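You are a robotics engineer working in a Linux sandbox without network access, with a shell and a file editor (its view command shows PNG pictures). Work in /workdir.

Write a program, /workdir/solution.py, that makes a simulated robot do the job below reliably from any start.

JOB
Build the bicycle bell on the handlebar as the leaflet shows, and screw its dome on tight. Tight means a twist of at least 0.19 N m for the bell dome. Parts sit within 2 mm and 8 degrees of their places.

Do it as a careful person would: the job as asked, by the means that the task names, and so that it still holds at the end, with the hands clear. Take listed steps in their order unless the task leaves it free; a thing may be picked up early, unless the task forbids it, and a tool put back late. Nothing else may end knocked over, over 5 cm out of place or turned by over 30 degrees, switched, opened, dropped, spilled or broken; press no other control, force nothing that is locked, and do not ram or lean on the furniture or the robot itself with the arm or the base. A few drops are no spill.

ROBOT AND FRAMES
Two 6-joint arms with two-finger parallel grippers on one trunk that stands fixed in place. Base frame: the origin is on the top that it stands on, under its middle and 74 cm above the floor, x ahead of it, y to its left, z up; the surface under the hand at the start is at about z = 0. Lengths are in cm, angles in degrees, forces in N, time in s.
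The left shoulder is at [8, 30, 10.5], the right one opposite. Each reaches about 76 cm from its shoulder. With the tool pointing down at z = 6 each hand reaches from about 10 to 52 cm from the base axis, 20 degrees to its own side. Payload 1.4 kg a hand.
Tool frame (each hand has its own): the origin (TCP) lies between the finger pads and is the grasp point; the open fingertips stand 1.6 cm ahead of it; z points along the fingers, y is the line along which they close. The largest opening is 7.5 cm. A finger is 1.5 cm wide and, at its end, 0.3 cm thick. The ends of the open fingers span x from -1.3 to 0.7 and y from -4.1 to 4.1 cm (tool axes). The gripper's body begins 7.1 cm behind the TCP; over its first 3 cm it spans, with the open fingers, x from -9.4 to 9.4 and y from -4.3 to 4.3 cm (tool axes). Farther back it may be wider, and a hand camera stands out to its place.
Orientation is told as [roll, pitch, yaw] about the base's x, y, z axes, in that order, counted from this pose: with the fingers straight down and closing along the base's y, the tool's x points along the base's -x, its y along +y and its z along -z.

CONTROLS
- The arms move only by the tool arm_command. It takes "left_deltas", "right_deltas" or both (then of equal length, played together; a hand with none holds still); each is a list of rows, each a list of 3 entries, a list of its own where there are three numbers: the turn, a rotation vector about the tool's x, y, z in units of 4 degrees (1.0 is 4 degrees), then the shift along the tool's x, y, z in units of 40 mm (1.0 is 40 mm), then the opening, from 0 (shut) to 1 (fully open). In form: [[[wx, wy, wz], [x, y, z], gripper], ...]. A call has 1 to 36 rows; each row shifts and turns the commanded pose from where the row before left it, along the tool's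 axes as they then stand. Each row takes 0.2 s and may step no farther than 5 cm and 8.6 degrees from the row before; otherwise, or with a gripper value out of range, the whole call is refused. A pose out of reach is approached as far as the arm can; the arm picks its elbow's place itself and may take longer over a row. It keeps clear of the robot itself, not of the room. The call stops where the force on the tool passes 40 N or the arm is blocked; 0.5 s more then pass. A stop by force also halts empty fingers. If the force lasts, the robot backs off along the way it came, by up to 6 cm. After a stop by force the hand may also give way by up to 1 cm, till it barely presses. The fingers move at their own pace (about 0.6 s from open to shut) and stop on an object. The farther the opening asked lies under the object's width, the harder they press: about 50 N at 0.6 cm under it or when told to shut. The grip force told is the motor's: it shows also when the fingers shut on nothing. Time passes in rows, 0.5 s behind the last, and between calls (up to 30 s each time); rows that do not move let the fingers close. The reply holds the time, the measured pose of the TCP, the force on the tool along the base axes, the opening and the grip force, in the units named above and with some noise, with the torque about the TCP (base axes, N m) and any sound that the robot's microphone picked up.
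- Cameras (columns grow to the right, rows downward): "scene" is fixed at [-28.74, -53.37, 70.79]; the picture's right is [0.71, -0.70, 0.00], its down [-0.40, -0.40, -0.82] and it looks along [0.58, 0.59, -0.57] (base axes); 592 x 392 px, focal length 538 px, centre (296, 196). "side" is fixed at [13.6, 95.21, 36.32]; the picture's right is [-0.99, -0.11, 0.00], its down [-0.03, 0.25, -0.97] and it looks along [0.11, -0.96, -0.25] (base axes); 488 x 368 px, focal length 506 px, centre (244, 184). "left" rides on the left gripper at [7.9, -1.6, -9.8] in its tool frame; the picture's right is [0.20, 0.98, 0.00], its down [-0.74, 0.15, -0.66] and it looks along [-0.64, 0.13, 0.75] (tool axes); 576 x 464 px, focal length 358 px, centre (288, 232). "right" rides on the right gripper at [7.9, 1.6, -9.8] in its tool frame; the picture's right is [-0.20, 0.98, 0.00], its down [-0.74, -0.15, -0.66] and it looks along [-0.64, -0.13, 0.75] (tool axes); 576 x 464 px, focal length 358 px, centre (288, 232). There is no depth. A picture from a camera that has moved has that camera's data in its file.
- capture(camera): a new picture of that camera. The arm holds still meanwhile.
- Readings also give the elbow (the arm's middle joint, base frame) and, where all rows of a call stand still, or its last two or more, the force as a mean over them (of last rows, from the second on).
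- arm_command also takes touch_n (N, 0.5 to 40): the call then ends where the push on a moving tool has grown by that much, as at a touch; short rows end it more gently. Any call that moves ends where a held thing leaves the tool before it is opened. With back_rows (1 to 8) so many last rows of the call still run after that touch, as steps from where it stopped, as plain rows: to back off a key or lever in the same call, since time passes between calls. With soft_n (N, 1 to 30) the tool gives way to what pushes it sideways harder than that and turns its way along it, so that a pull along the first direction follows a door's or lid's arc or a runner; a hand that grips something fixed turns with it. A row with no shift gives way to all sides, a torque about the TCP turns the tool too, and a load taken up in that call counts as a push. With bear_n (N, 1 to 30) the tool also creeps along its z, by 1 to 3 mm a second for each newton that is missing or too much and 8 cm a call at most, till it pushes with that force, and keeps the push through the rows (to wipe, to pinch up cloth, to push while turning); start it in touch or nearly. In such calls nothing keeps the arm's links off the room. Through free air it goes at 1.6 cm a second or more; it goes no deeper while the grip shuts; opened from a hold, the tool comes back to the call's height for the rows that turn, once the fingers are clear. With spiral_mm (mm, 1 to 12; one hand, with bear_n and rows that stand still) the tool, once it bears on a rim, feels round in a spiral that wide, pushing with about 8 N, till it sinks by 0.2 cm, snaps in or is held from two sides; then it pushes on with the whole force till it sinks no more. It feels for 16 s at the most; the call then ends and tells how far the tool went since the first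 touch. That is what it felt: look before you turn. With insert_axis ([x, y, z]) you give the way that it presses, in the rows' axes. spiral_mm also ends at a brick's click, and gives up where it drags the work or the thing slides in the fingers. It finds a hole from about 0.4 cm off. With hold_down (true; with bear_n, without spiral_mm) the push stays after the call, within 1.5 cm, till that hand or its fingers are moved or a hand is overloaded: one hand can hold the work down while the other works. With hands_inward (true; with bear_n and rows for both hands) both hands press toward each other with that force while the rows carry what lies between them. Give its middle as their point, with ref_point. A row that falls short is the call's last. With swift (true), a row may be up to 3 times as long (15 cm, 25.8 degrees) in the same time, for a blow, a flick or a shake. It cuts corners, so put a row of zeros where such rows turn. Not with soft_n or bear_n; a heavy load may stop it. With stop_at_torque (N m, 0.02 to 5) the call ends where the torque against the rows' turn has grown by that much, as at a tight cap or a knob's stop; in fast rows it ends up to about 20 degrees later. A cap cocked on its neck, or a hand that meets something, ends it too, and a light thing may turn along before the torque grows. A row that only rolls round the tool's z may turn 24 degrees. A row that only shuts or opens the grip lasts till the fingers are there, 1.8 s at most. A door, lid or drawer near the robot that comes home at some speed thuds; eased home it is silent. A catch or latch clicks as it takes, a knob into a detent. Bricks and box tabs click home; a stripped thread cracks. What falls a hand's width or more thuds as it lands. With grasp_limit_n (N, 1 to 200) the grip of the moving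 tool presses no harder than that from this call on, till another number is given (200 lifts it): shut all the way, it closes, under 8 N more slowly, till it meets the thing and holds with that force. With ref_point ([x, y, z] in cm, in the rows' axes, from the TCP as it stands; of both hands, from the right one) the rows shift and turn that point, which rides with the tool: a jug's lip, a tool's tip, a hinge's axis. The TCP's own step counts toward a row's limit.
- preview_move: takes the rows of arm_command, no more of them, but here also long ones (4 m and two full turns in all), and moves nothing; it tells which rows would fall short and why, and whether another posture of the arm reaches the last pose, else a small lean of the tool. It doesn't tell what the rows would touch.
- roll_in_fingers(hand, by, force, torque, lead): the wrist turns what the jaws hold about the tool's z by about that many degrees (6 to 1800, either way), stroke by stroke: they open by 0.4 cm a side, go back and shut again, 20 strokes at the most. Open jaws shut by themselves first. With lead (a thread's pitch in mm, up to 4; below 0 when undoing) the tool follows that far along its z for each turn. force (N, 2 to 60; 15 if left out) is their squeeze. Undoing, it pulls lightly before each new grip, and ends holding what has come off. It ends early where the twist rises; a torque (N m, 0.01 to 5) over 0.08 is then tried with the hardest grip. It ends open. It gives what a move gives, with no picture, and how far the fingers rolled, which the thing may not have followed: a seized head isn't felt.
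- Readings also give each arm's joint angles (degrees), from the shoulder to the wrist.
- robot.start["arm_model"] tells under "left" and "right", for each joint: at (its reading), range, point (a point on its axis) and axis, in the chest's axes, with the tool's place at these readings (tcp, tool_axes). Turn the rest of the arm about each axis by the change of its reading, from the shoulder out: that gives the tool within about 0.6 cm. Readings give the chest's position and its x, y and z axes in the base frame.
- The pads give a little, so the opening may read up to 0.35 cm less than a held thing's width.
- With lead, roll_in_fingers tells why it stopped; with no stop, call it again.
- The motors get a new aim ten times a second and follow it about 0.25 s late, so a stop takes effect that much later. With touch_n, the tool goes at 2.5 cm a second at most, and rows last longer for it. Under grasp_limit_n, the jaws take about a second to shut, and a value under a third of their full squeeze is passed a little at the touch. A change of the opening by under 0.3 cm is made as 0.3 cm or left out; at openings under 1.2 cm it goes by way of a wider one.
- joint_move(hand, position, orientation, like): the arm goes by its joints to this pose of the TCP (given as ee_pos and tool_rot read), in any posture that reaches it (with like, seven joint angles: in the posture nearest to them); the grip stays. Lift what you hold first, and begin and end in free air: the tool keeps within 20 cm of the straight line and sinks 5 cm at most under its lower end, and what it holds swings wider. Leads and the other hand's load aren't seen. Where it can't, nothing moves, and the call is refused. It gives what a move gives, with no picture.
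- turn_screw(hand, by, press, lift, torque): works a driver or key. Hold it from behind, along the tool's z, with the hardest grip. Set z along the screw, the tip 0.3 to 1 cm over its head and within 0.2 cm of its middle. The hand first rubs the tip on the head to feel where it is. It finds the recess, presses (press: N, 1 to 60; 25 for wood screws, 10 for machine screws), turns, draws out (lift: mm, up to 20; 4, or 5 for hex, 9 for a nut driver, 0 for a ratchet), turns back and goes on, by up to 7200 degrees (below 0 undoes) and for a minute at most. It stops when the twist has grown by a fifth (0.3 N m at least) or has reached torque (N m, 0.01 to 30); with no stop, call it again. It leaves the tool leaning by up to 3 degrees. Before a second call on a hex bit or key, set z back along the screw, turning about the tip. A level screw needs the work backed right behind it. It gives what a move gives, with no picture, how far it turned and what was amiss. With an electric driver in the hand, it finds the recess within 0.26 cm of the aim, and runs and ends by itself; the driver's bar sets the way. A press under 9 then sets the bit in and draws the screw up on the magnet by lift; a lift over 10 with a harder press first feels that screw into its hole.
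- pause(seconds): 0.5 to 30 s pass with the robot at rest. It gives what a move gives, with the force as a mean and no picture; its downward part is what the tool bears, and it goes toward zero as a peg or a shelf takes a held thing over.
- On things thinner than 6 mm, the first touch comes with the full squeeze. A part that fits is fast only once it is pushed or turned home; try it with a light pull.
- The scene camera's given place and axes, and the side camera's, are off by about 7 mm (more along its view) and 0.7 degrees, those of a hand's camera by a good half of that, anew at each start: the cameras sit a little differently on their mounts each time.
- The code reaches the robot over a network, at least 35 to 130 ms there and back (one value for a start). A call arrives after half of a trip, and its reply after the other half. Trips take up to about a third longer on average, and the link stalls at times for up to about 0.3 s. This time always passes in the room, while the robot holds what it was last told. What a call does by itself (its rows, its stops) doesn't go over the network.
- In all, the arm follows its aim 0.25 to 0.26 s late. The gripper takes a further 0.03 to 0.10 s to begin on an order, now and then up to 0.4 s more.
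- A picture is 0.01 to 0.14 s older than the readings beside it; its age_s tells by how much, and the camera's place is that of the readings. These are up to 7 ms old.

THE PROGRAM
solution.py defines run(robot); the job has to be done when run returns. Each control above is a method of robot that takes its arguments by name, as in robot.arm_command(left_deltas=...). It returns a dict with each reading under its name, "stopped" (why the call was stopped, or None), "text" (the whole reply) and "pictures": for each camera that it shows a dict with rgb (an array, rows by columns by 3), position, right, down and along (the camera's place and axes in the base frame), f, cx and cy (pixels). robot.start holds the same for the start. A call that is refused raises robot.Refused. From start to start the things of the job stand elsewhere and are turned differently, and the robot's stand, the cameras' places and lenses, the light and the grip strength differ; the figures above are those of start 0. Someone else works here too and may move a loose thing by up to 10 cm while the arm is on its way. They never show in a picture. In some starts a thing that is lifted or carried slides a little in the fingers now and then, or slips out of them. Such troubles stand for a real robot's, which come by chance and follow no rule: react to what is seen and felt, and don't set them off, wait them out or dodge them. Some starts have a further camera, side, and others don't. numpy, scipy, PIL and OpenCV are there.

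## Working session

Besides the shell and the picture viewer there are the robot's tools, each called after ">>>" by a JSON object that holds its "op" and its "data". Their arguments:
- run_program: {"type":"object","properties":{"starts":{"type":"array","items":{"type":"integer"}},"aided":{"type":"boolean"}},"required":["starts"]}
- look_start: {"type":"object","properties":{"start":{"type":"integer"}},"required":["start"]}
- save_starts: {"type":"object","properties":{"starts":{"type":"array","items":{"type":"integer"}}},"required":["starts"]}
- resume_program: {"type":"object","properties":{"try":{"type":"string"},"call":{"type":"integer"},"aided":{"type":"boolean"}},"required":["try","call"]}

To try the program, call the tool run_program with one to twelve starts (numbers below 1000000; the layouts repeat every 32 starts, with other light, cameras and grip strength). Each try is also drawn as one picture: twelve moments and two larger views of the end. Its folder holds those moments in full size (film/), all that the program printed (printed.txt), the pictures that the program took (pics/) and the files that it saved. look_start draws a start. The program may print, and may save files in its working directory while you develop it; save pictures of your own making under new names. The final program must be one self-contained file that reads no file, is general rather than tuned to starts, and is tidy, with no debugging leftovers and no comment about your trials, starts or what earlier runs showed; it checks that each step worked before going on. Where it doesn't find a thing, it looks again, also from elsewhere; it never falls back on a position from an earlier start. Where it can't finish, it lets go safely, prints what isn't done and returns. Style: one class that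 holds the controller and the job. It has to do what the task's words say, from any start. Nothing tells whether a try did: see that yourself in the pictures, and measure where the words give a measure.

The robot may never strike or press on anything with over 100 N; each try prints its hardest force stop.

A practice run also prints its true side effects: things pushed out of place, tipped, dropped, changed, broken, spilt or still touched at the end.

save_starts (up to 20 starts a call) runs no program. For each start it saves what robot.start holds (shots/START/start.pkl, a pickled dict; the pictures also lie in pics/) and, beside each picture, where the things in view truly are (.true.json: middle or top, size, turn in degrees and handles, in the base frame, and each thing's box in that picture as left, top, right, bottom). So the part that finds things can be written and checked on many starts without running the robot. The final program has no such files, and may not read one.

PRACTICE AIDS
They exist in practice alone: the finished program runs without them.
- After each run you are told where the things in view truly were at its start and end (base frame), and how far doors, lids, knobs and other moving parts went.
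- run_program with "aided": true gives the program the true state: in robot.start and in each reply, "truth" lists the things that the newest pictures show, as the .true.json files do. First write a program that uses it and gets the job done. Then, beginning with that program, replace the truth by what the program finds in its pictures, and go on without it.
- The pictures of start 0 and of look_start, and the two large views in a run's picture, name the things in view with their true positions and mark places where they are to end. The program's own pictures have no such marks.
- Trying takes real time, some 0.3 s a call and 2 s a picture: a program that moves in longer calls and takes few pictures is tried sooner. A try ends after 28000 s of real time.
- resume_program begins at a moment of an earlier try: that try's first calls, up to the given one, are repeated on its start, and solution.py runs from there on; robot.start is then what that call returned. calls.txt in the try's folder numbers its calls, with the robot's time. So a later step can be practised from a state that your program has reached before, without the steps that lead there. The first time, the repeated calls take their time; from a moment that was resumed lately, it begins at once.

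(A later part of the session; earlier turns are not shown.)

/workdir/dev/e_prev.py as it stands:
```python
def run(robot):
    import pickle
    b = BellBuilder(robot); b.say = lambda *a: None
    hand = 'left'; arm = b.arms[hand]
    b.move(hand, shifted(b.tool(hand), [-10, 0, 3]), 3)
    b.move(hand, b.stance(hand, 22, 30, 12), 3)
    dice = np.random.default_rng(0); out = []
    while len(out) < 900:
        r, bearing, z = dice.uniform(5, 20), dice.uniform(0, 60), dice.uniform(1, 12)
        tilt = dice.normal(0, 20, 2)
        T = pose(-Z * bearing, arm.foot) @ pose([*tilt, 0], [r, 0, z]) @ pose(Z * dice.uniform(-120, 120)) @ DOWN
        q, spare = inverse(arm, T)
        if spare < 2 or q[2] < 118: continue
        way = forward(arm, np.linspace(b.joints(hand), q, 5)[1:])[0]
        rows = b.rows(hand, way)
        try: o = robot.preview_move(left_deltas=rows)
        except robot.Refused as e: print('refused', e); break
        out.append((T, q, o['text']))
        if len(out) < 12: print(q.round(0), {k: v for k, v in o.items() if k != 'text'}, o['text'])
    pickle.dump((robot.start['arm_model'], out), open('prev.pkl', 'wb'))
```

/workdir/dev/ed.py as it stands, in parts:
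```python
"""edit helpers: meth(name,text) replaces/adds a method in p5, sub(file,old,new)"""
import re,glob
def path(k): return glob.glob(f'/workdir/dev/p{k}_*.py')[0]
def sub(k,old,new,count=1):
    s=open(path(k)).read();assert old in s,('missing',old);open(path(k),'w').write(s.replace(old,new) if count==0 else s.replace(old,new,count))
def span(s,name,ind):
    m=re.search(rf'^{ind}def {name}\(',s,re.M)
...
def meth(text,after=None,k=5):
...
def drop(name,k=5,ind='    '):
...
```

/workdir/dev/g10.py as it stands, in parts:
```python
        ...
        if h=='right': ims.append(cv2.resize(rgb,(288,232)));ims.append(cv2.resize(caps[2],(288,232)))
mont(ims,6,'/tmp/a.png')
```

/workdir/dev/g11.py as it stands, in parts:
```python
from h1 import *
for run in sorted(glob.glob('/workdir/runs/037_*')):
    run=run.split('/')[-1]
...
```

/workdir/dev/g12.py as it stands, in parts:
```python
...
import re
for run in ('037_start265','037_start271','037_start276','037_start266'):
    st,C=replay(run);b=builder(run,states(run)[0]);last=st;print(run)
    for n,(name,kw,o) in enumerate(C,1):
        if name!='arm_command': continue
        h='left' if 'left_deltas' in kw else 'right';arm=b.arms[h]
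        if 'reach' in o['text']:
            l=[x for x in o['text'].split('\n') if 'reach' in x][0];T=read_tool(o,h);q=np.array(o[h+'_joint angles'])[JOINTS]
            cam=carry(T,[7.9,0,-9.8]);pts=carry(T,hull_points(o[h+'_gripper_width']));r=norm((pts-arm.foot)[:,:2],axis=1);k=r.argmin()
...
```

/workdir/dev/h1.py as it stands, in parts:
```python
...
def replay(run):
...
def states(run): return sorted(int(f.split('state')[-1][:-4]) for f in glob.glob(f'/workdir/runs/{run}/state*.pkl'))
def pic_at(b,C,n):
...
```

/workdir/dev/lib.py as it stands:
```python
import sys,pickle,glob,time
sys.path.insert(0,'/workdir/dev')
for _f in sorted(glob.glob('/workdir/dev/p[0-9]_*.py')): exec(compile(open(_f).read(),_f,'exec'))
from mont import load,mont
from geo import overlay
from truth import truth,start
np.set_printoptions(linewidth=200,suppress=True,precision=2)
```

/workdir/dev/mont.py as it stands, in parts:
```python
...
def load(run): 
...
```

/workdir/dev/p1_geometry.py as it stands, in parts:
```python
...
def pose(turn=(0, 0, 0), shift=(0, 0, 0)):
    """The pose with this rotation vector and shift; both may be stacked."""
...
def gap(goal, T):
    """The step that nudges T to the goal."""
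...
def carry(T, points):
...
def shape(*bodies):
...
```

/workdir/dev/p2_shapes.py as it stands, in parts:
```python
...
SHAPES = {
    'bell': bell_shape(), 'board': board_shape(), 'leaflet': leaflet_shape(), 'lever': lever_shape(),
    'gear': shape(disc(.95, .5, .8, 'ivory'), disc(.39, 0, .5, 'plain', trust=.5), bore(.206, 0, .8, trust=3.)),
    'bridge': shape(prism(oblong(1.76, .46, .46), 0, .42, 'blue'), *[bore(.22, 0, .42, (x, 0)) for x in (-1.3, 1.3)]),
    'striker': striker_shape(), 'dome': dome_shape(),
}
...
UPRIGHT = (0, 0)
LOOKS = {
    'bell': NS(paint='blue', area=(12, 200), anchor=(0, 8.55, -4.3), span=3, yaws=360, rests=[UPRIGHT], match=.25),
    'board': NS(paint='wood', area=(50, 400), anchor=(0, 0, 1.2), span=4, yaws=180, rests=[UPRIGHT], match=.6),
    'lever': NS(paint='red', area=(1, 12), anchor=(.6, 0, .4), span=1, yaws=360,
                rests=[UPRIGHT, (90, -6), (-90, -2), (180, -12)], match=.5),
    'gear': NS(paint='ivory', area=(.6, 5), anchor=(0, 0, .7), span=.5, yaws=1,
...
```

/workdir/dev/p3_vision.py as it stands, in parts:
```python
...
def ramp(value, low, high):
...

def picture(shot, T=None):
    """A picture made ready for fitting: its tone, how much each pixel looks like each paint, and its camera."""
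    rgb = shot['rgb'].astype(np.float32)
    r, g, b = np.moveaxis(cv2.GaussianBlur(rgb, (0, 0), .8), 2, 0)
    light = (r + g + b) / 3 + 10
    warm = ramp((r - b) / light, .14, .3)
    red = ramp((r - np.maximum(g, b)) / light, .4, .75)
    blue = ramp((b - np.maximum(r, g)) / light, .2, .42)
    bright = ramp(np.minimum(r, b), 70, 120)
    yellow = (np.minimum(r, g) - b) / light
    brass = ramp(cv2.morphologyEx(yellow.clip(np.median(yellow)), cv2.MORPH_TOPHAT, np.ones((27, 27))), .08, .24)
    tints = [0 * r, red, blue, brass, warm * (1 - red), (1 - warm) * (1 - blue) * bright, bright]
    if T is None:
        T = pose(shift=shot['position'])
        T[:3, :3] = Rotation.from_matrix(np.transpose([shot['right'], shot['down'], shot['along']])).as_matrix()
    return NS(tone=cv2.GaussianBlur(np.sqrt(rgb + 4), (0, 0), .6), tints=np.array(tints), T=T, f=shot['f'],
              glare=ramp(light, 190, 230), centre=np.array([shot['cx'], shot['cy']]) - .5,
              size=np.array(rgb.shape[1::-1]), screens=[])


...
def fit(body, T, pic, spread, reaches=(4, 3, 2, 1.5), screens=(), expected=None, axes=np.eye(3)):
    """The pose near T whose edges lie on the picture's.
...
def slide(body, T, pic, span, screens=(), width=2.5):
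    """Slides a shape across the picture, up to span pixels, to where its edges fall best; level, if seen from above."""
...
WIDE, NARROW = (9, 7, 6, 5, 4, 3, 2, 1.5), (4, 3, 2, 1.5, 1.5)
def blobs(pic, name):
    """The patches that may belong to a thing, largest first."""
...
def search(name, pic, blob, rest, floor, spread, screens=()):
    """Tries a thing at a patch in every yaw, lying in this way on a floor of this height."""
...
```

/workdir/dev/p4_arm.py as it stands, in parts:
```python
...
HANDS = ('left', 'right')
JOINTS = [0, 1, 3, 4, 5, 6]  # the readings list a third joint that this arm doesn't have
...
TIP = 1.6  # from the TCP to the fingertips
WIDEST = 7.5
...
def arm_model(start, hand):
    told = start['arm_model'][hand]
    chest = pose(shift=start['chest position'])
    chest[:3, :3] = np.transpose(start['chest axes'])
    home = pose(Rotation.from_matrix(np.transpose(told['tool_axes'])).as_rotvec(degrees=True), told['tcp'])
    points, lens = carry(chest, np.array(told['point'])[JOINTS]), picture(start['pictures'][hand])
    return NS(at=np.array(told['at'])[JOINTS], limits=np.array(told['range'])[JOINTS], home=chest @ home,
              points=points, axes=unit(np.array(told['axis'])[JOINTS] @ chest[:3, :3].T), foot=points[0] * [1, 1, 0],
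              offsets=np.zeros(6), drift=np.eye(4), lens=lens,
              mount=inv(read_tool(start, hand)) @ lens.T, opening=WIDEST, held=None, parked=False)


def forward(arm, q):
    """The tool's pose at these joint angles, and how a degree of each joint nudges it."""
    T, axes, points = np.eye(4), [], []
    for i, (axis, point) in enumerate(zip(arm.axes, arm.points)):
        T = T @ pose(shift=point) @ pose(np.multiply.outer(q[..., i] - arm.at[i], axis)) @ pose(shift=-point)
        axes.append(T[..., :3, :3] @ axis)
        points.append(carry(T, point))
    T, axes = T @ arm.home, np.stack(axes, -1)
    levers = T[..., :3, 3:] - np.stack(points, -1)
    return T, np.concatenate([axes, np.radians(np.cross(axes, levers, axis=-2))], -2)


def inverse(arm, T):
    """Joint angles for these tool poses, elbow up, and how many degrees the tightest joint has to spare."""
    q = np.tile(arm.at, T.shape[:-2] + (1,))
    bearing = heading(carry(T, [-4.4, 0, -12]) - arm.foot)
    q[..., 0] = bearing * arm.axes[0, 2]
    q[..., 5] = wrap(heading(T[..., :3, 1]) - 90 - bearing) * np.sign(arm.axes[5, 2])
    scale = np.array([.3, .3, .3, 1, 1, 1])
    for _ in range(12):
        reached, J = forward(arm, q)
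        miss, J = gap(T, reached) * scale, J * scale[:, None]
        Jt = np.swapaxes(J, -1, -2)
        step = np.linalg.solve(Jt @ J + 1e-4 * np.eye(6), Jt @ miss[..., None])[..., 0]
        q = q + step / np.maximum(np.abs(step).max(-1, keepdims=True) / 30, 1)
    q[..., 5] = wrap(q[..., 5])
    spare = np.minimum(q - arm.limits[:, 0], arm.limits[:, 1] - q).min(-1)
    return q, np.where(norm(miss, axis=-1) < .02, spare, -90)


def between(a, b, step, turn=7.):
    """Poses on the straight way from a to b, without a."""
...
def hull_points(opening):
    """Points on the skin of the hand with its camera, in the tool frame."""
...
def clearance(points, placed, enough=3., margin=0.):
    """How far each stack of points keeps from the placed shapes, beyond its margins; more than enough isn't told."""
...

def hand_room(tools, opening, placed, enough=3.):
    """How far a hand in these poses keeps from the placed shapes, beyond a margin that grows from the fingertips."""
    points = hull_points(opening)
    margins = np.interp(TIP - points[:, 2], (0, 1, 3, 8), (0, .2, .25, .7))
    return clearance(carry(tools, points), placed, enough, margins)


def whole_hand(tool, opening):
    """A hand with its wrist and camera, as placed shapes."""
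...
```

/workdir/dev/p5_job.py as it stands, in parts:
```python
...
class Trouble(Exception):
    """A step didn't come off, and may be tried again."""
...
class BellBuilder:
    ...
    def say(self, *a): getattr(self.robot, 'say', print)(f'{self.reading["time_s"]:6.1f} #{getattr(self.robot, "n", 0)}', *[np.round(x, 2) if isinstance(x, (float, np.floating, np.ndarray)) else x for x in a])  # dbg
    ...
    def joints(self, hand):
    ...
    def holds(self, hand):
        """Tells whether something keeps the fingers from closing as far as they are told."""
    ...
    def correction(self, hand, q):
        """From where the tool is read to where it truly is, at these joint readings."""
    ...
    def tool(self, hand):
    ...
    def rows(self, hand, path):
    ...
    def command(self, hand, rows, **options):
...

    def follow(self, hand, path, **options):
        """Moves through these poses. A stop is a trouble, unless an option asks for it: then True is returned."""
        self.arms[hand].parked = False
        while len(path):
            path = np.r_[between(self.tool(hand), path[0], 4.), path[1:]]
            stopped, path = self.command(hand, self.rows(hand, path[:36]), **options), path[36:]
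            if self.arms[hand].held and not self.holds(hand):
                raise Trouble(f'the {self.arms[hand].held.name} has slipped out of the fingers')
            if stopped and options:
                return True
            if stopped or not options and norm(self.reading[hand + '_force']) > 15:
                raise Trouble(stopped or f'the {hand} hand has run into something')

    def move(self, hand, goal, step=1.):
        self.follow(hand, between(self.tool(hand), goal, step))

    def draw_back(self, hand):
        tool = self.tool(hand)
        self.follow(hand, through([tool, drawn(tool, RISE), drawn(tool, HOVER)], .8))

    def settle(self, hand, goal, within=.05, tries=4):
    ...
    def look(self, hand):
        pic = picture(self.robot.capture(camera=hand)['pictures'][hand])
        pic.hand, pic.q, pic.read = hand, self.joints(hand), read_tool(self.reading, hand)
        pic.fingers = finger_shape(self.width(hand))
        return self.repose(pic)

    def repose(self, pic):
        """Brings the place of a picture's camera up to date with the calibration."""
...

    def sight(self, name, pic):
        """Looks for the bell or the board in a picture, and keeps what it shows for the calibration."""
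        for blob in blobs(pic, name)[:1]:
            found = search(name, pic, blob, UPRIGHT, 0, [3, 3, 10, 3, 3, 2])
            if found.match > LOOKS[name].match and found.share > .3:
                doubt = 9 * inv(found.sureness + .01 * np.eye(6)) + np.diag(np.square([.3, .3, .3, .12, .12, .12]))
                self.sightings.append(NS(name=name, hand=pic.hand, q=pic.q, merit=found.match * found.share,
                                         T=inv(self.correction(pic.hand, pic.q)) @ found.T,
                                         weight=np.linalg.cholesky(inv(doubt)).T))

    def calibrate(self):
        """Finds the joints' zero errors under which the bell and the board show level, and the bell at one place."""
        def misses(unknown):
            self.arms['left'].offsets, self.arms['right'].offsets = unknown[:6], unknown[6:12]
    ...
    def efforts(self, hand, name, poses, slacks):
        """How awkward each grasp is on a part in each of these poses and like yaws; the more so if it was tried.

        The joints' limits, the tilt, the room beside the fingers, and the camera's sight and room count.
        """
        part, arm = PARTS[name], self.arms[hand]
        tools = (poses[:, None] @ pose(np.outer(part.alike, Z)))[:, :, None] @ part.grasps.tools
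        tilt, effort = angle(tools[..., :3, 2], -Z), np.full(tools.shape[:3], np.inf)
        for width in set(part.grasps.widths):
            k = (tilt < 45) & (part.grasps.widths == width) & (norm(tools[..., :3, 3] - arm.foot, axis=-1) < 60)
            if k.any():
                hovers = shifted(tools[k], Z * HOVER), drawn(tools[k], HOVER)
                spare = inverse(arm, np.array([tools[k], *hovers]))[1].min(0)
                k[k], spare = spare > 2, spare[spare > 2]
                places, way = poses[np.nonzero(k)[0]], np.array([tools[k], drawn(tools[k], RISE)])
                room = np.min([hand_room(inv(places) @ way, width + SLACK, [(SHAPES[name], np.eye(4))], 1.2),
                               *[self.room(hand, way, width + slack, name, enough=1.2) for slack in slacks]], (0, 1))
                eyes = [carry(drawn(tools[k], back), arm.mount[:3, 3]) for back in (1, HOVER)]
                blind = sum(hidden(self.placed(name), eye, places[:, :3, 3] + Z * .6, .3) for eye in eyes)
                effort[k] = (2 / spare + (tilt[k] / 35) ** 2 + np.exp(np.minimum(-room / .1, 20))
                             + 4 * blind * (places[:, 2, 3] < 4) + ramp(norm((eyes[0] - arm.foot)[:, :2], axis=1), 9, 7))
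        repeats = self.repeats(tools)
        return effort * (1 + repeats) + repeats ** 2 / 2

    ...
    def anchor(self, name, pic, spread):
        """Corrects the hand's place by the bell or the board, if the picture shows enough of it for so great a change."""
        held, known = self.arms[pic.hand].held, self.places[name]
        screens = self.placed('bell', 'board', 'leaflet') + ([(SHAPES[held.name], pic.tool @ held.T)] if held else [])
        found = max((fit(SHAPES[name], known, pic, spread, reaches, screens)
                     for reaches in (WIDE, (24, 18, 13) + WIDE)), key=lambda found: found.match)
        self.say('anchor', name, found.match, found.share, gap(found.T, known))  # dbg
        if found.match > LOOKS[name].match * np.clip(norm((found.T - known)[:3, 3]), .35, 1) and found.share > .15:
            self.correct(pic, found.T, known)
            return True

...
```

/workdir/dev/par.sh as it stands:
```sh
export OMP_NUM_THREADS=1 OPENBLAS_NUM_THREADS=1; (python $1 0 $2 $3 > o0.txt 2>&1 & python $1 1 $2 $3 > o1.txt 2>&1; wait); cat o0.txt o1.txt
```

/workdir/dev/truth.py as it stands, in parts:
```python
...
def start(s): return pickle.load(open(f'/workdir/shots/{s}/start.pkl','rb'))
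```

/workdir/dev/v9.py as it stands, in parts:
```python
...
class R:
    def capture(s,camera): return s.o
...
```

```bash
cd /workdir/dev; cat > g13.py <<'E'
from h1 import *
import re
am,out=pickle.load(open('/workdir/runs/038_start0/prev.pkl','rb'))
st,C=replay('037_start256');st=dict(st);st['arm_model']=am;arm=arm_model(st,'left')
print(arm.points.round(1),arm.axes.round(2),arm.at,arm.home.round(1))
T=np.array([o[0] for o in out]);Q=np.array([o[1] for o in out]);bad=np.array([bool(re.search(r'4 \(',o[2])) for o in out])
print(bad.mean(),set(re.sub(r'[-\d.]+','',o[2].split('(')[-1].split(';')[0]) for o in out))
P=hull_points(WIDEST);pts=carry(T,P);r=norm((pts-arm.foot)[...,:2],axis=-1)
def best(x,name):
    ths=np.sort(x);err=[((x<t)!=bad).mean() for t in ths];t=ths[np.argmin(err)]
    print(name,'thr',round(t,1),'err',round(min(err),3),'bad pct',np.percentile(x[bad],[50,90,95,99,100]).round(1),'ok pct',np.percentile(x[~bad],[0,1,5,25,50]).round(1))
best(r.min(1),'hull');best(-Q[:,2],'elbow')
# distance of tool-frame points from the first axis
for p in ((7.9,0,-9.8),(7.9,0,-12),(-4.4,0,-10),(-4.4,0,-16),(-4.4,0,-22),(0,0,0),(-2,0,-4)):
    best(norm((carry(T,np.array(p))-arm.foot)[:,:2],axis=1),str(p))
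im=np.full((600,1200,3),255,np.uint8)
for k in range(len(T)):
    c=(0,0,255) if bad[k] else (0,160,0)
    cv2.circle(im,(int(r[k].min()*40),int(600-(Q[k,2]-115)*10)),2,c,-1)
    w=carry(T[k],np.array([-4.4,0,-12]));cv2.circle(im,(600+int(norm((w-arm.foot)[:2])*25),int(600-w[2]*20)),2,c,-1)
cv2.imwrite('/tmp/a.png',im)
E
./py g13.py
```

```text
[[ 6.  30.   6.4]
 [ 8.  30.  10.5]
 [19.2 29.9 34.4]
 [44.4 29.7 35.5]
 [48.3 29.7 28.1]
 [44.3 29.7 24.6]] [[ 0.    0.   -1.  ]
 [ 0.01  1.    0.  ]
 [ 0.01  1.    0.  ]
 [ 0.01  1.    0.  ]
 [ 1.   -0.01 -0.01]
 [ 0.01  0.01  1.  ]] [ 0.38 25.02 76.17 79.11 89.47  0.17] [[-1.   0.  -0.  39.8]
 [ 0.   1.  -0.  29.6]
 [ 0.  -0.  -1.  11.5]
 [ 0.   0.   0.   1. ]]
0.46 {"row : the arm would meet the robot's body", 'every row is in reach'}
hull thr 5.0 err 0.156 bad pct [2.3 5.4 5.9 8.  8.9] ok pct [0.6 1.3 2.6 5.6 7.7]
elbow thr -138.7 err 0.219 bad pct [-146.  -136.7 -134.3 -131.3 -126. ] ok pct [-167.4 -162.6 -150.7 -140.  -133.1]
(7.9, 0, -9.8) thr 8.4 err 0.298 bad pct [ 8.3 14.7 15.6 18.4 20.7] ok pct [ 2.2  5.   6.1  9.7 13.1]
(7.9, 0, -12) thr 8.5 err 0.29 bad pct [ 8.3 14.9 16.  18.9 22.4] ok pct [ 2.3  5.2  6.5  9.8 13.1]
(-4.4, 0, -10) thr 14.0 err 0.184 bad pct [11.8 16.2 17.7 18.9 19.9] ok pct [ 8.5 10.7 12.7 15.4 17.8]
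(-4.4, 0, -16) thr 14.4 err 0.234 bad pct [11.9 17.5 19.2 21.1 23.6] ok pct [ 5.2  8.7 11.3 15.5 18.9]
(-4.4, 0, -22) thr 16.1 err 0.266 bad pct [12.5 19.8 21.5 24.9 27.5] ok pct [ 0.3  6.2  9.4 15.3 19.5]
(0, 0, 0) thr 12.9 err 0.198 bad pct [ 9.7 14.3 16.6 18.3 19.2] ok pct [ 7.4  8.7 10.1 13.1 15.6]
(-2, 0, -4) thr 12.3 err 0.139 bad pct [10.5 14.6 16.3 18.1 19.2] ok pct [ 8.7 10.6 12.  14.1 16.4]
```

View /tmp/a.png

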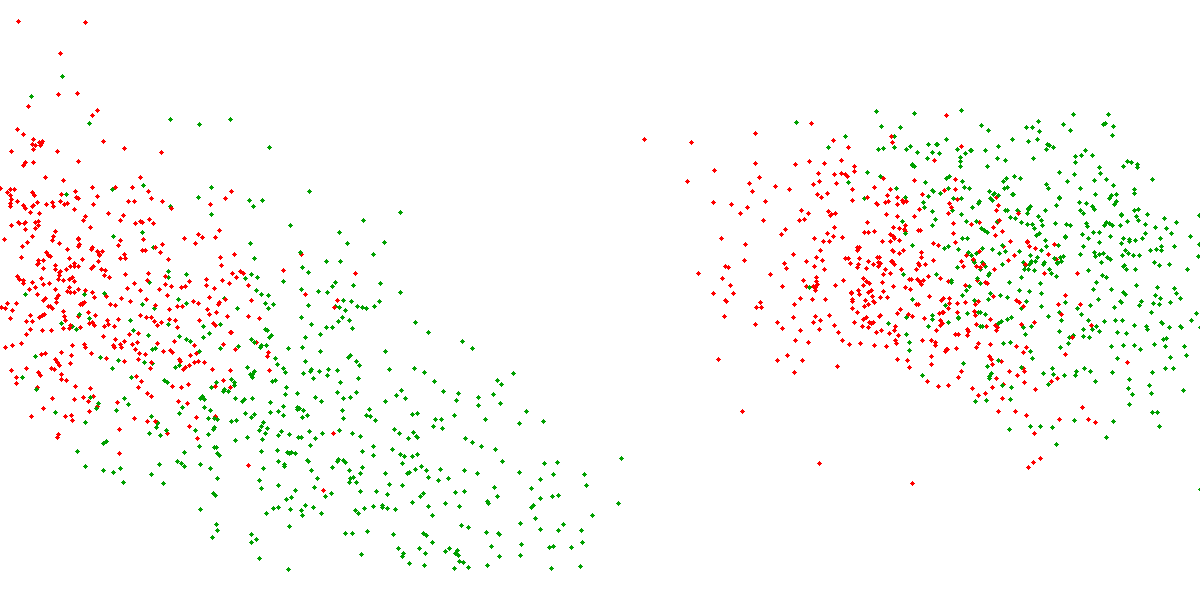

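```bash
cd /workdir/dev; cat > g14.py <<'E'
from h1 import *
import re
from scipy.optimize import minimize
am,out=pickle.load(open('/workdir/runs/038_start0/prev.pkl','rb'))
st,C=replay('037_start256');st=dict(st);st['arm_model']=am;arm=arm_model(st,'left')
T=np.array([o[0] for o in out]);Q=np.array([o[1] for o in out]);bad=np.array([bool(re.search(r'4 \(',o[2])) for o in out])
# frame that turns with joint 1
F=pose(np.outer(-(Q[:,0]-arm.at[0]),Z),arm.foot);L=inv(F)@T
sh=arm.points[1]-arm.foot;el=sh+carry(pose(np.outer(Q[:,1]-arm.at[1],Y)),arm.points[2]-arm.points[1])
def seg(p,a,b):
    d=b-a;t=np.clip(((p-a)*d).sum(-1)/(d*d).sum(-1),0,1);return norm(p-a-t[...,None]*d,axis=-1)
def dist(x,K):
    H=x[:4*K].reshape(K,4);p=carry(L,H[:,:3]);y=x[4*K:]
    a=seg(p,np.array([y[0],0,y[1]]),np.array([y[2],0,y[3]]))-H[:,3]
    b=seg(p,sh,el[:,None])-H[:,3]-y[4]
    return np.minimum(a.min(1),b.min(1)),a.min(1)<b.min(1)
rng=np.random.default_rng(0)
for K,H0 in ((2,[[7.9,0,-10,7],[-3,0,-8,12]]),(3,[[7.9,0,-10,7],[-3,3,-8,9],[-3,-3,-8,9]]),(4,[[7.9,0,-10,7],[-3,3,-8,9],[-3,-3,-8,9],[0,0,-1,8]])):
    res=[]
    for k in range(4):
        x0=np.r_[np.ravel(H0),0,2,2,10.5,-2]+rng.normal(0,.7,4*K+5)
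        f=lambda x:np.mean(np.logaddexp(0,np.where(bad,1,-1)*dist(x,K)[0]/.5))+1e-4*np.sum((x-x0)**2)
        r=minimize(f,x0,method='L-BFGS-B');res.append((r.fun,r.x))
    fun,x=min(res,key=lambda r:r[0]);d,w=dist(x,K)
    print(K,round(fun,3),((d<0)!=bad).mean().round(3),x[:4*K].reshape(K,4).round(1).tolist(),x[4*K:].round(1),w[bad].mean(),np.percentile(d[bad],[90,95,99,100]),np.percentile(d[~bad],[1,5,10]))
E
./py g14.py
```

```text
2 0.137 0.058 [[8.0, -2.0, -11.7, 7.8], [-3.4, -0.3, -5.9, 12.0]] [ 2.3  1.7  1.4  9.1 -1.8] 0.782608695652174 [-0.18  0.11  0.89  2.87] [-0.64 -0.    0.4 ]
3 0.131 0.051 [[7.8, -1.9, -11.7, 8.0], [-2.5, 2.1, -4.7, 9.9], [-1.9, -2.3, -6.0, 10.4]] [-0.7  3.   1.5  8.4 -1.8] 0.7246376811594203 [-0.35  0.02  0.82  2.96] [-0.49  0.08  0.5 ]
4 0.118 0.046 [[8.3, -2.1, -11.5, 7.6], [-1.8, 4.5, -6.8, 8.0], [-1.6, -3.3, -5.8, 9.2], [-2.2, 0.3, 0.0, 8.6]] [ 2.1  4.8  0.5 11.  -2.1] 0.8405797101449275 [-0.52  0.08  0.85  1.93] [-0.4   0.13  0.51]
```

```bash
cd /workdir/dev; cat > ed39.py <<'E'
from ed import *
# --- colour balance
sub(3,'''def picture(shot, T=None):
    """A picture made ready for fitting: its tone, how much each pixel looks like each paint, and its camera."""
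    rgb = shot['rgb'].astype(np.float32)
''','''def tinge_of(shot):
    """A camera's colour cast, from the darker half of a picture, where the grey table and fingers are."""
    pixels = shot['rgb'].reshape(-1, 3)
    light = pixels.mean(1)
    grey = pixels[light <= np.median(light)].mean(0)
    return grey / grey.mean()


def picture(shot, tinge=1):
    """A picture made ready for fitting: its tone, how much each pixel looks like each paint, and its camera."""
    rgb = (shot['rgb'] / tinge).astype(np.float32)
''')
sub(3,'''    if T is None:
        T = pose(shift=shot['position'])
        T[:3, :3] = Rotation.from_matrix(np.transpose([shot['right'], shot['down'], shot['along']])).as_matrix()
''','''    T = pose(shift=shot['position'])
    T[:3, :3] = Rotation.from_matrix(np.transpose([shot['right'], shot['down'], shot['along']])).as_matrix()
''')
sub(3,'light, .2, .42)','light, .17, .36)')
sub(4,'''offsets=np.zeros(6), drift=np.eye(4), lens=lens,
''','''offsets=np.zeros(6), drift=np.eye(4), lens=lens, tinge=tinge_of(start['pictures'][hand]),
''')
sub(5,"pic = picture(self.robot.capture(camera=hand)['pictures'][hand])","pic = picture(self.robot.capture(camera=hand)['pictures'][hand], self.arms[hand].tinge)")
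# --- the arm's own body
meth('''
def forward(arm, q):
    """The tool's pose at these joint angles, how a degree of each joint nudges it, and the joints' places."""
    T, axes, points = np.eye(4), [], []
    for i, (axis, point) in enumerate(zip(arm.axes, arm.points)):
        T = T @ pose(shift=point) @ pose(np.multiply.outer(q[..., i] - arm.at[i], axis)) @ pose(shift=-point)
        axes.append(T[..., :3, :3] @ axis)
        points.append(carry(T, point))
    T, axes = T @ arm.home, np.stack(axes, -1)
    levers = T[..., :3, 3:] - np.stack(points, -1)
    return T, np.concatenate([axes, np.radians(np.cross(axes, levers, axis=-2))], -2), points
''',k=4)
meth('''
def fold_room(arm, T, shoulder, elbow):
    """How far the hand and its camera, taken as two balls, keep from the arm's own base and upper arm."""
    spine = [(shoulder - Z * drop, 0) for drop in (2, 5, 8)]
    spine += [(shoulder + share * (elbow - shoulder), 1.8) for share in (.15, .3, .45, .6, .75)]
    balls = (carry(T, [-3.4, 0, -5.9]), 12), (carry(T, arm.mount[:3, 3] - 2 * Z), 8)
    return np.min([norm(middle - point, axis=-1) - radius + slimmer
                   for (middle, radius), (point, slimmer) in product(balls, spine)], 0)
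''',after='forward',k=4)
sub(4,'reached, J = forward(arm, q)','reached, J, points = forward(arm, q)')
sub(4,'''    spare = np.minimum(q - arm.limits[:, 0], arm.limits[:, 1] - q).min(-1)
''','''    read = q - arm.offsets
    spare = np.minimum(read - arm.limits[:, 0], arm.limits[:, 1] - read).min(-1)
    spare = np.minimum(spare, 4 * fold_room(arm, T, *points[1:3]))
''')
sub(4,'''and how many degrees the tightest joint has to spare."""''','''and how many degrees the arm has to spare there."""''')
sub(5,'''                effort[k] = (2 / spare + (tilt[k] / 35) ** 2 + np.exp(np.minimum(-room / .1, 20))
                             + 4 * blind * (places[:, 2, 3] < 4) + ramp(norm((eyes[0] - arm.foot)[:, :2], axis=1), 9, 7))
''','''                effort[k] = (2 / spare + (tilt[k] / 35) ** 2 + np.exp(np.minimum(-room / .1, 20))
                             + 4 * blind * (places[:, 2, 3] < 4))
''')
meth('''
def hand_room(tools, opening, placed, enough=3.):
    """How far a hand in these poses keeps from the placed shapes, beyond a margin that grows from the fingertips."""
    points, flat = hull_points(opening), tools.reshape(-1, 4, 4)
    margins = np.interp(TIP - points[:, 2], (0, 1, 3, 8), (0, .2, .25, .7))
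    room = [clearance(carry(some, points), placed, enough, margins) for some in np.array_split(flat, len(flat) // 300 + 1)]
    return np.concatenate(room).reshape(tools.shape[:-2])
''',k=4)
E
python ed39.py; cat >> h1.py <<'E'
_b2=builder
def builder(run,n):
    b=_b2(run,n)
    if not hasattr(b.arms['left'],'tinge'):
        st=replay(run)[0]
        for h in HANDS: b.arms[h].tinge=tinge_of(st['pictures'][h])
    return b
E
cat > g15.py <<'E'
from h1 import *
import re
am,out=pickle.load(open('/workdir/runs/038_start0/prev.pkl','rb'))
st,C=replay('037_start256');st=dict(st);st['arm_model']=am;arm=arm_model(st,'left')
T=np.array([o[0] for o in out]);bad=np.array([bool(re.search(r'4 \(',o[2])) for o in out])
q,s=inverse(arm,T);d=fold_room(arm,T,*forward(arm,q)[2][1:3])
print(((d<0)!=bad).mean(),np.percentile(d[bad],[90,95,99,100]),np.percentile(d[~bad],[1,5,10]),(bad&(s>2)).sum(),bad.sum())
for run in ('037_start265','037_start271','037_start276','037_start266'):
    st,C=replay(run);b=builder(run,states(run)[0]);res=[]
    for n,(name,kw,o) in enumerate(C,1):
        if name=='arm_command' and 'reach' in o['text']:
            h='left' if 'left_deltas' in kw else 'right';arm=b.arms[h];q=np.array(o[h+'_joint angles'])[JOINTS];T,_,p=forward(arm,q)
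            res.append(fold_room(arm,T,*p[1:3]))
    print(run,np.array(res))
E
./py g15.py
```

```text
0.058888888888888886 [-0.48 -0.07  0.97  2.69] [-0.92 -0.16  0.18] 10 414
037_start265 [-0.13 -0.12 -0.12  0.71 -2.65 -2.69 -2.69 -2.69  0.61  0.57  1.13  0.24  0.24 -0.2   0.31  0.28  0.23 -0.26]
037_start271 [0.74 0.78 0.77 0.69]
037_start276 [1.09 1.08]
037_start266 [0.59]
```

```bash
cd /workdir/dev; cat > ed40.py <<'E'
from ed import *
sub(4,"balls = (carry(T, [-3.4, 0, -5.9]), 12), (carry(T, arm.mount[:3, 3] - 2 * Z), 8)","balls = (carry(T, [-3.4, 0, -5.9]), 12.4), (carry(T, arm.mount[:3, 3] - 2 * Z), 8.6)")
meth('''
    def along(self, hand, path):
        """How far along a path the hand is."""
        return norm(gap(path, self.tool(hand)) * [.3, .3, .3, 1, 1, 1], axis=1).argmin()
''');s=open(path(5)).read();a,b=span(s,'along','    ');t=s[a:b];drop('along');meth(t,after='stay')
meth('''
    def follow(self, hand, path, **options):
        """Moves through these poses, passing over those out of reach.

        A stop is a trouble, unless an option asks for it: then True is returned.
        """
        self.arms[hand].parked = False
        while len(path):
            way = np.r_[between(self.tool(hand), path[0], 4.), path[1:]]
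            stopped = self.command(hand, self.rows(hand, way[:36]), **options)
            done = self.along(hand, way[:36]) + 2 if 'out of reach' in self.reading['text'] else 36
            if 'out of reach' in self.reading['text']: self.say('SHORT', done, len(way), self.joints(hand))  # dbg
            path = way[max(done, len(way) - len(path) + 1):]
            if self.arms[hand].held and not self.holds(hand):
                raise Trouble(f'the {self.arms[hand].held.name} has slipped out of the fingers')
            if stopped and options:
                return True
            if stopped or not options and norm(self.reading[hand + '_force']) > 15:
                raise Trouble(stopped or f'the {hand} hand has run into something')
''')
meth('''
def locate(body, expected, pic, spread, screens=()):
    """The pose of a large thing that may show far from where it is expected."""
    starts = [(expected, WIDE), (expected, (24, 18, 13) + WIDE), (slide(body, expected, pic, 60, screens, 5)[1], WIDE)]
    return max((fit(body, T, pic, spread, reaches, screens, expected) for T, reaches in starts),
               key=lambda found: found.match)
''',after='search',k=3)
sub(5,'''        found = max((fit(SHAPES[name], known, pic, spread, reaches, screens)
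                     for reaches in (WIDE, (24, 18, 13) + WIDE)), key=lambda found: found.match)
''','''        found = locate(SHAPES[name], known, pic, spread, screens)
''')
meth('''
    def sight(self, name, pic):
        """Looks for the bell or the board in a picture, and keeps what it shows for the calibration."""
        spread = [3, 3, 10, 3, 3, 2]
        finds = [search(name, pic, blob, UPRIGHT, 0, spread) for blob in blobs(pic, name)[:2]]
        finds += [locate(SHAPES[name], self.places[name], pic, spread)] if name in self.places else []
        for found in sorted(finds, key=merit)[-1:]:
            if found.match > LOOKS[name].match and found.share > .3:
                doubt = 9 * inv(found.sureness + .01 * np.eye(6)) + np.diag(np.square([.3, .3, .3, .12, .12, .12]))
                self.sightings.append(NS(name=name, hand=pic.hand, q=pic.q, merit=found.match * found.share,
                                         T=inv(self.correction(pic.hand, pic.q)) @ found.T,
                                         weight=np.linalg.cholesky(inv(doubt)).T))
''')
E
python ed40.py; cat > g16.py <<'E'
from h1 import *
runs=[r.split('/')[-1] for r in sorted(glob.glob('/workdir/runs/037_*')) if not r.endswith('277')]
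for run in runs[int(sys.argv[1])::2]:
    st,C=replay(run);b=builder(run,states(run)[0]);old={h:b.arms[h].offsets for h in HANDS};bell=b.places['bell']
    caps=[i+1 for i,c in enumerate(C[:28]) if c[0]=='capture'];b.sightings=[];b.places={}
    for a in b.arms.values(): a.offsets=np.zeros(6);a.drift=np.eye(4)
    P=[pic_at(b,C,n) for n in caps[1:6]+caps[7:12]];t=time.time()
    for p in P:
        for n in('bell','board'): b.sight(n,p)
    b.calibrate();t1=time.time()
    def show():
        for h in HANDS: print('  ',h[0],(b.arms[h].offsets-old[h]).round(1),' '.join(f"{s.name[:2]}{s.merit:.2f}/{norm(gap(b.places[s.name],b.correction(h,s.q)@s.T)[3:]):.1f}" for s in b.sightings if s.hand==h))
    print(run,round(t1-t),gap(b.places['bell'],bell)[2:5].round(1));show()
    for p in P:
        b.repose(p)
        if not any(s.q is p.q and s.name=='bell' for s in b.sightings): b.sight('bell',p)
    b.calibrate();show()
E
sh par.sh g16.py
```

```text
037_start256 11 [0.1 0.1 0. ]
   l [-0.1  0.  -0.   0.   0.  -0. ] be0.32/0.2 bo0.43/0.2 bo0.59/0.2 bo0.61/0.3 be0.61/0.2 be0.63/0.2 be0.66/0.1 bo0.86/0.2 bo0.86/0.0
   r [ 0.1 -0.   0.1 -0.2  0.2  0.1] be0.22/0.3 be0.23/0.1 be0.35/0.1 be0.49/0.1 bo0.60/5.4
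   l [-0.1  0.  -0.   0.   0.  -0. ] be0.32/0.2 bo0.43/0.2 bo0.59/0.2 bo0.61/0.3 be0.61/0.2 be0.63/0.2 be0.66/0.1 bo0.86/0.2 bo0.86/0.0
   r [ 0.2 -0.1  0.2 -0.2  0.3  0.3] be0.22/0.3 be0.23/0.1 be0.34/0.2 be0.35/0.1 be0.49/0.1 bo0.60/5.4
037_start264 11 [-0. -0. -0.]
   l [ 0.  0. -0.  0. -0.  0.] bo0.30/0.6 be0.32/0.1 bo0.32/0.1 be0.43/0.2 bo0.45/0.3 be0.46/0.1 bo0.47/0.3 be0.49/0.1 bo0.79/0.1
   r [ 0. -0.  0.  0.  0.  0.] be0.22/0.2 be0.29/0.2 bo0.40/3.0 be0.49/0.1 be0.59/0.2 be0.60/0.1 bo0.74/0.1
   l [ 0.  0. -0.  0. -0.  0.] bo0.30/0.6 be0.32/0.1 bo0.32/0.1 be0.43/0.2 bo0.45/0.3 be0.46/0.1 bo0.47/0.3 be0.49/0.1 bo0.79/0.1
   r [ 0. -0.  0.  0.  0.  0.] be0.22/0.2 be0.29/0.2 bo0.40/3.0 be0.49/0.1 be0.59/0.2 be0.60/0.1 bo0.74/0.1
037_start266 7 [ 0.4 -0.5 -0.5]
   l [ 1.  -0.   0.1  0.1  0.1  1.4] be0.20/0.2 be0.29/0.3 be0.35/0.1 bo0.36/1.0 bo0.38/0.3 bo0.44/0.5 bo0.54/0.4 bo0.80/0.1
   r [-0.7  0.9  0.4  0.3  1.3  0.6] bo0.36/4.6 be0.42/0.1 be0.42/0.2
   l [ 1.3  0.1 -0.   0.1  0.2  1.6] be0.20/0.2 be0.23/0.1 be0.29/0.3 be0.35/0.1 bo0.36/1.0 bo0.38/0.3 bo0.44/0.4 bo0.54/0.4 bo0.80/0.1
   r [-0.7  0.7  0.7  0.4  1.4  0.8] be0.12/0.2 be0.16/0.1 bo0.36/4.6 be0.42/0.1 be0.42/0.2 be0.56/0.2
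037_start271 10 [ 0.6 -0.   0.2]
   l [-0.  -0.2  0.2 -0.2 -0.1  0.4] bo0.46/0.1 be0.47/0.2 bo0.48/0.1 be0.49/0.2 bo0.62/0.3 be0.65/0.3 bo0.74/0.3 bo0.83/0.1
   r [ 0.2 -0.1  0.2 -0.2 -0.  -0.4] bo0.22/1.7 be0.25/0.3 be0.28/0.1 bo0.40/2.4 bo0.43/1.3 be0.48/0.1 bo0.49/2.0 be0.60/0.2 bo0.78/0.2
   l [-0.  -0.2  0.2 -0.2 -0.1  0.4] bo0.46/0.1 be0.47/0.2 bo0.48/0.1 be0.49/0.2 bo0.62/0.3 be0.65/0.3 bo0.74/0.3 bo0.83/0.1
   r [ 0.3 -0.1  0.2 -0.3  0.  -0.4] bo0.22/1.7 be0.25/0.3 be0.28/0.1 be0.33/0.0 bo0.40/2.4 bo0.43/1.3 be0.48/0.1 bo0.49/2.1 be0.60/0.2 bo0.78/0.2
037_start274 10 [ 0. -0. -0.]
   l [-0.  0. -0.  0. -0. -0.] bo0.33/1.3 bo0.33/0.3 be0.37/0.2 bo0.39/0.5 be0.41/0.1 be0.44/0.2 be0.48/0.1 bo0.51/0.6 bo0.72/0.1
   r [ 0. -0.  0.  0. -0. -0.] be0.26/0.3 bo0.28/0.9 be0.30/0.1 bo0.56/0.4 be0.63/0.1 be0.63/0.1 bo0.65/0.3 be0.67/0.0
   l [-0.  0. -0.  0. -0. -0.] bo0.33/1.3 bo0.33/0.3 be0.37/0.2 bo0.39/0.5 be0.41/0.1 be0.44/0.2 be0.48/0.1 bo0.51/0.6 bo0.72/0.1
   r [ 0. -0.  0.  0. -0. -0.] be0.26/0.3 bo0.28/0.9 be0.30/0.1 bo0.56/0.4 be0.63/0.1 be0.63/0.1 bo0.65/0.3 be0.67/0.0
037_start279 11 [0.1 0.1 0. ]
   l [-0.1  0.   0.  -0.  -0.   0. ] bo0.27/0.5 bo0.40/0.3 be0.42/0.1 bo0.49/0.1 be0.52/0.1 bo0.53/0.3 bo0.61/0.1 be0.65/0.2
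   r [ 0.1 -0.  -0.  -0.1  0.1  0.1] be0.28/0.1 be0.32/0.1 be0.34/0.2 be0.39/0.1 be0.48/0.1 bo0.48/0.1 bo0.70/0.1
   l [-0.1  0.   0.  -0.  -0.   0. ] bo0.27/0.5 bo0.40/0.3 be0.42/0.1 bo0.49/0.1 be0.52/0.1 bo0.53/0.3 bo0.61/0.1 be0.65/0.2
   r [ 0.1 -0.  -0.  -0.1  0.1  0.1] be0.28/0.1 be0.32/0.1 be0.34/0.2 be0.39/0.1 be0.48/0.1 bo0.48/0.1 bo0.70/0.1
037_start263 11 [0. 0. 0.]
   l [-0. -0.  0. -0.  0.  0.] be0.36/0.2 bo0.38/0.2 bo0.40/0.4 bo0.49/0.9 be0.49/0.3 be0.50/0.2 be0.50/0.2 bo0.55/0.5 bo0.78/0.1
   r [-0.  0. -0. -0. -0. -0.] bo0.49/0.4 be0.53/0.2 be0.59/0.1
   l [-0.1  0.1 -0.1  0.  -0.   0.3] be0.36/0.2 bo0.38/0.2 bo0.40/0.4 bo0.49/0.8 be0.49/0.2 be0.50/0.2 be0.50/0.2 bo0.55/0.4 bo0.78/0.1
   r [-0.1  0.1 -0.1 -0.1  0.3 -0.6] be0.32/0.2 bo0.49/0.3 be0.51/0.1 be0.53/0.1 be0.59/0.1
037_start265 11 [-0. -0.  0.]
   l [ 0.  0.  0. -0.  0.  0.] be0.10/17.1 bo0.29/0.2 bo0.31/0.2 bo0.37/0.2 bo0.44/0.5 be0.51/0.2 be0.68/0.1 be0.69/0.2 bo0.85/0.1
   r [-0.  0. -0.  0. -0.  0.] be0.38/0.0 be0.41/0.2 be0.46/0.1 be0.46/0.1 bo0.47/0.6 be0.50/0.1
   l [ 0.  0.  0. -0.  0.  0.] be0.10/17.1 bo0.29/0.2 bo0.31/0.2 bo0.37/0.2 bo0.44/0.5 be0.51/0.2 be0.68/0.1 be0.69/0.2 bo0.85/0.1
   r [-0.  0. -0.  0. -0.  0.] be0.38/0.0 be0.41/0.2 be0.46/0.1 be0.46/0.1 bo0.47/0.6 be0.50/0.1
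037_start267 9 [-0.  0.  0.]
   l [ 0.1 -0.1  0.  -0.   0.1  0.1] bo0.26/0.6 be0.27/0.2 be0.39/0.1 be0.40/0.1 be0.41/0.2 be0.43/0.2 bo0.48/0.3 bo0.78/0.0
   r [ 0.  0. -0. -0. -0.  0.] be0.31/0.1 be0.34/0.1 be0.36/0.1 be0.52/0.2
   l [ 0.  -0.1  0.  -0.   0.1  0. ] bo0.26/0.6 be0.27/0.2 be0.39/0.1 be0.40/0.1 be0.41/0.2 be0.43/0.2 bo0.48/0.3 bo0.78/0.0
   r [ 0.1 -0.1  0.   0.   0.1  0.1] be0.31/0.1 be0.34/0.1 be0.36/0.1 be0.39/0.1 be0.52/0.2
037_start272 10 [0.1 0.  0. ]
   l [-0.  0. -0. -0.  0.  0.] bo0.39/0.2 bo0.44/0.2 be0.46/0.3 be0.48/0.1 bo0.53/0.1 be0.58/0.2 bo0.58/0.2 bo0.86/0.1
   r [-0.   0.1 -0.1  0.1  0.  -0.1] be0.26/0.1 be0.39/0.1 bo0.52/0.3 be0.59/0.1 bo0.63/0.2
   l [-0.  0. -0. -0.  0.  0.] bo0.39/0.2 bo0.44/0.2 be0.46/0.3 be0.48/0.1 bo0.53/0.1 be0.58/0.2 bo0.58/0.2 bo0.86/0.1
   r [ 0.   0.  -0.  -0.   0.1  0. ] be0.26/0.2 be0.28/0.0 be0.28/0.1 be0.39/0.1 bo0.52/0.3 be0.59/0.1 bo0.63/0.2
037_start276 11 [-0.2  0.1 -0.1]
   l [ 0.1 -0.1  0.2 -0.4  0.3  0.1] bo0.31/0.8 be0.39/0.1 bo0.43/0.6 bo0.44/0.6 be0.46/0.2 be0.48/0.1 be0.51/0.1 bo0.54/0.5 bo0.73/0.5
   r [-0.2  0.1 -0.1  0.1 -0.  -0. ] be0.30/0.2 be0.44/0.2 bo0.45/0.3 bo0.47/1.5 be0.61/0.2 be0.66/0.1 bo0.79/0.1
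   l [ 0.2 -0.1  0.2 -0.4  0.3 -0. ] bo0.31/0.7 be0.39/0.1 bo0.43/0.5 bo0.44/0.6 be0.46/0.2 be0.48/0.1 be0.51/0.1 bo0.54/0.5 bo0.73/0.5
   r [-0.2 -0.   0.   0.2 -0.   0.3] be0.30/0.2 be0.31/0.3 be0.44/0.1 bo0.45/0.2 bo0.47/1.5 be0.61/0.2 be0.66/0.1 bo0.79/0.1
```

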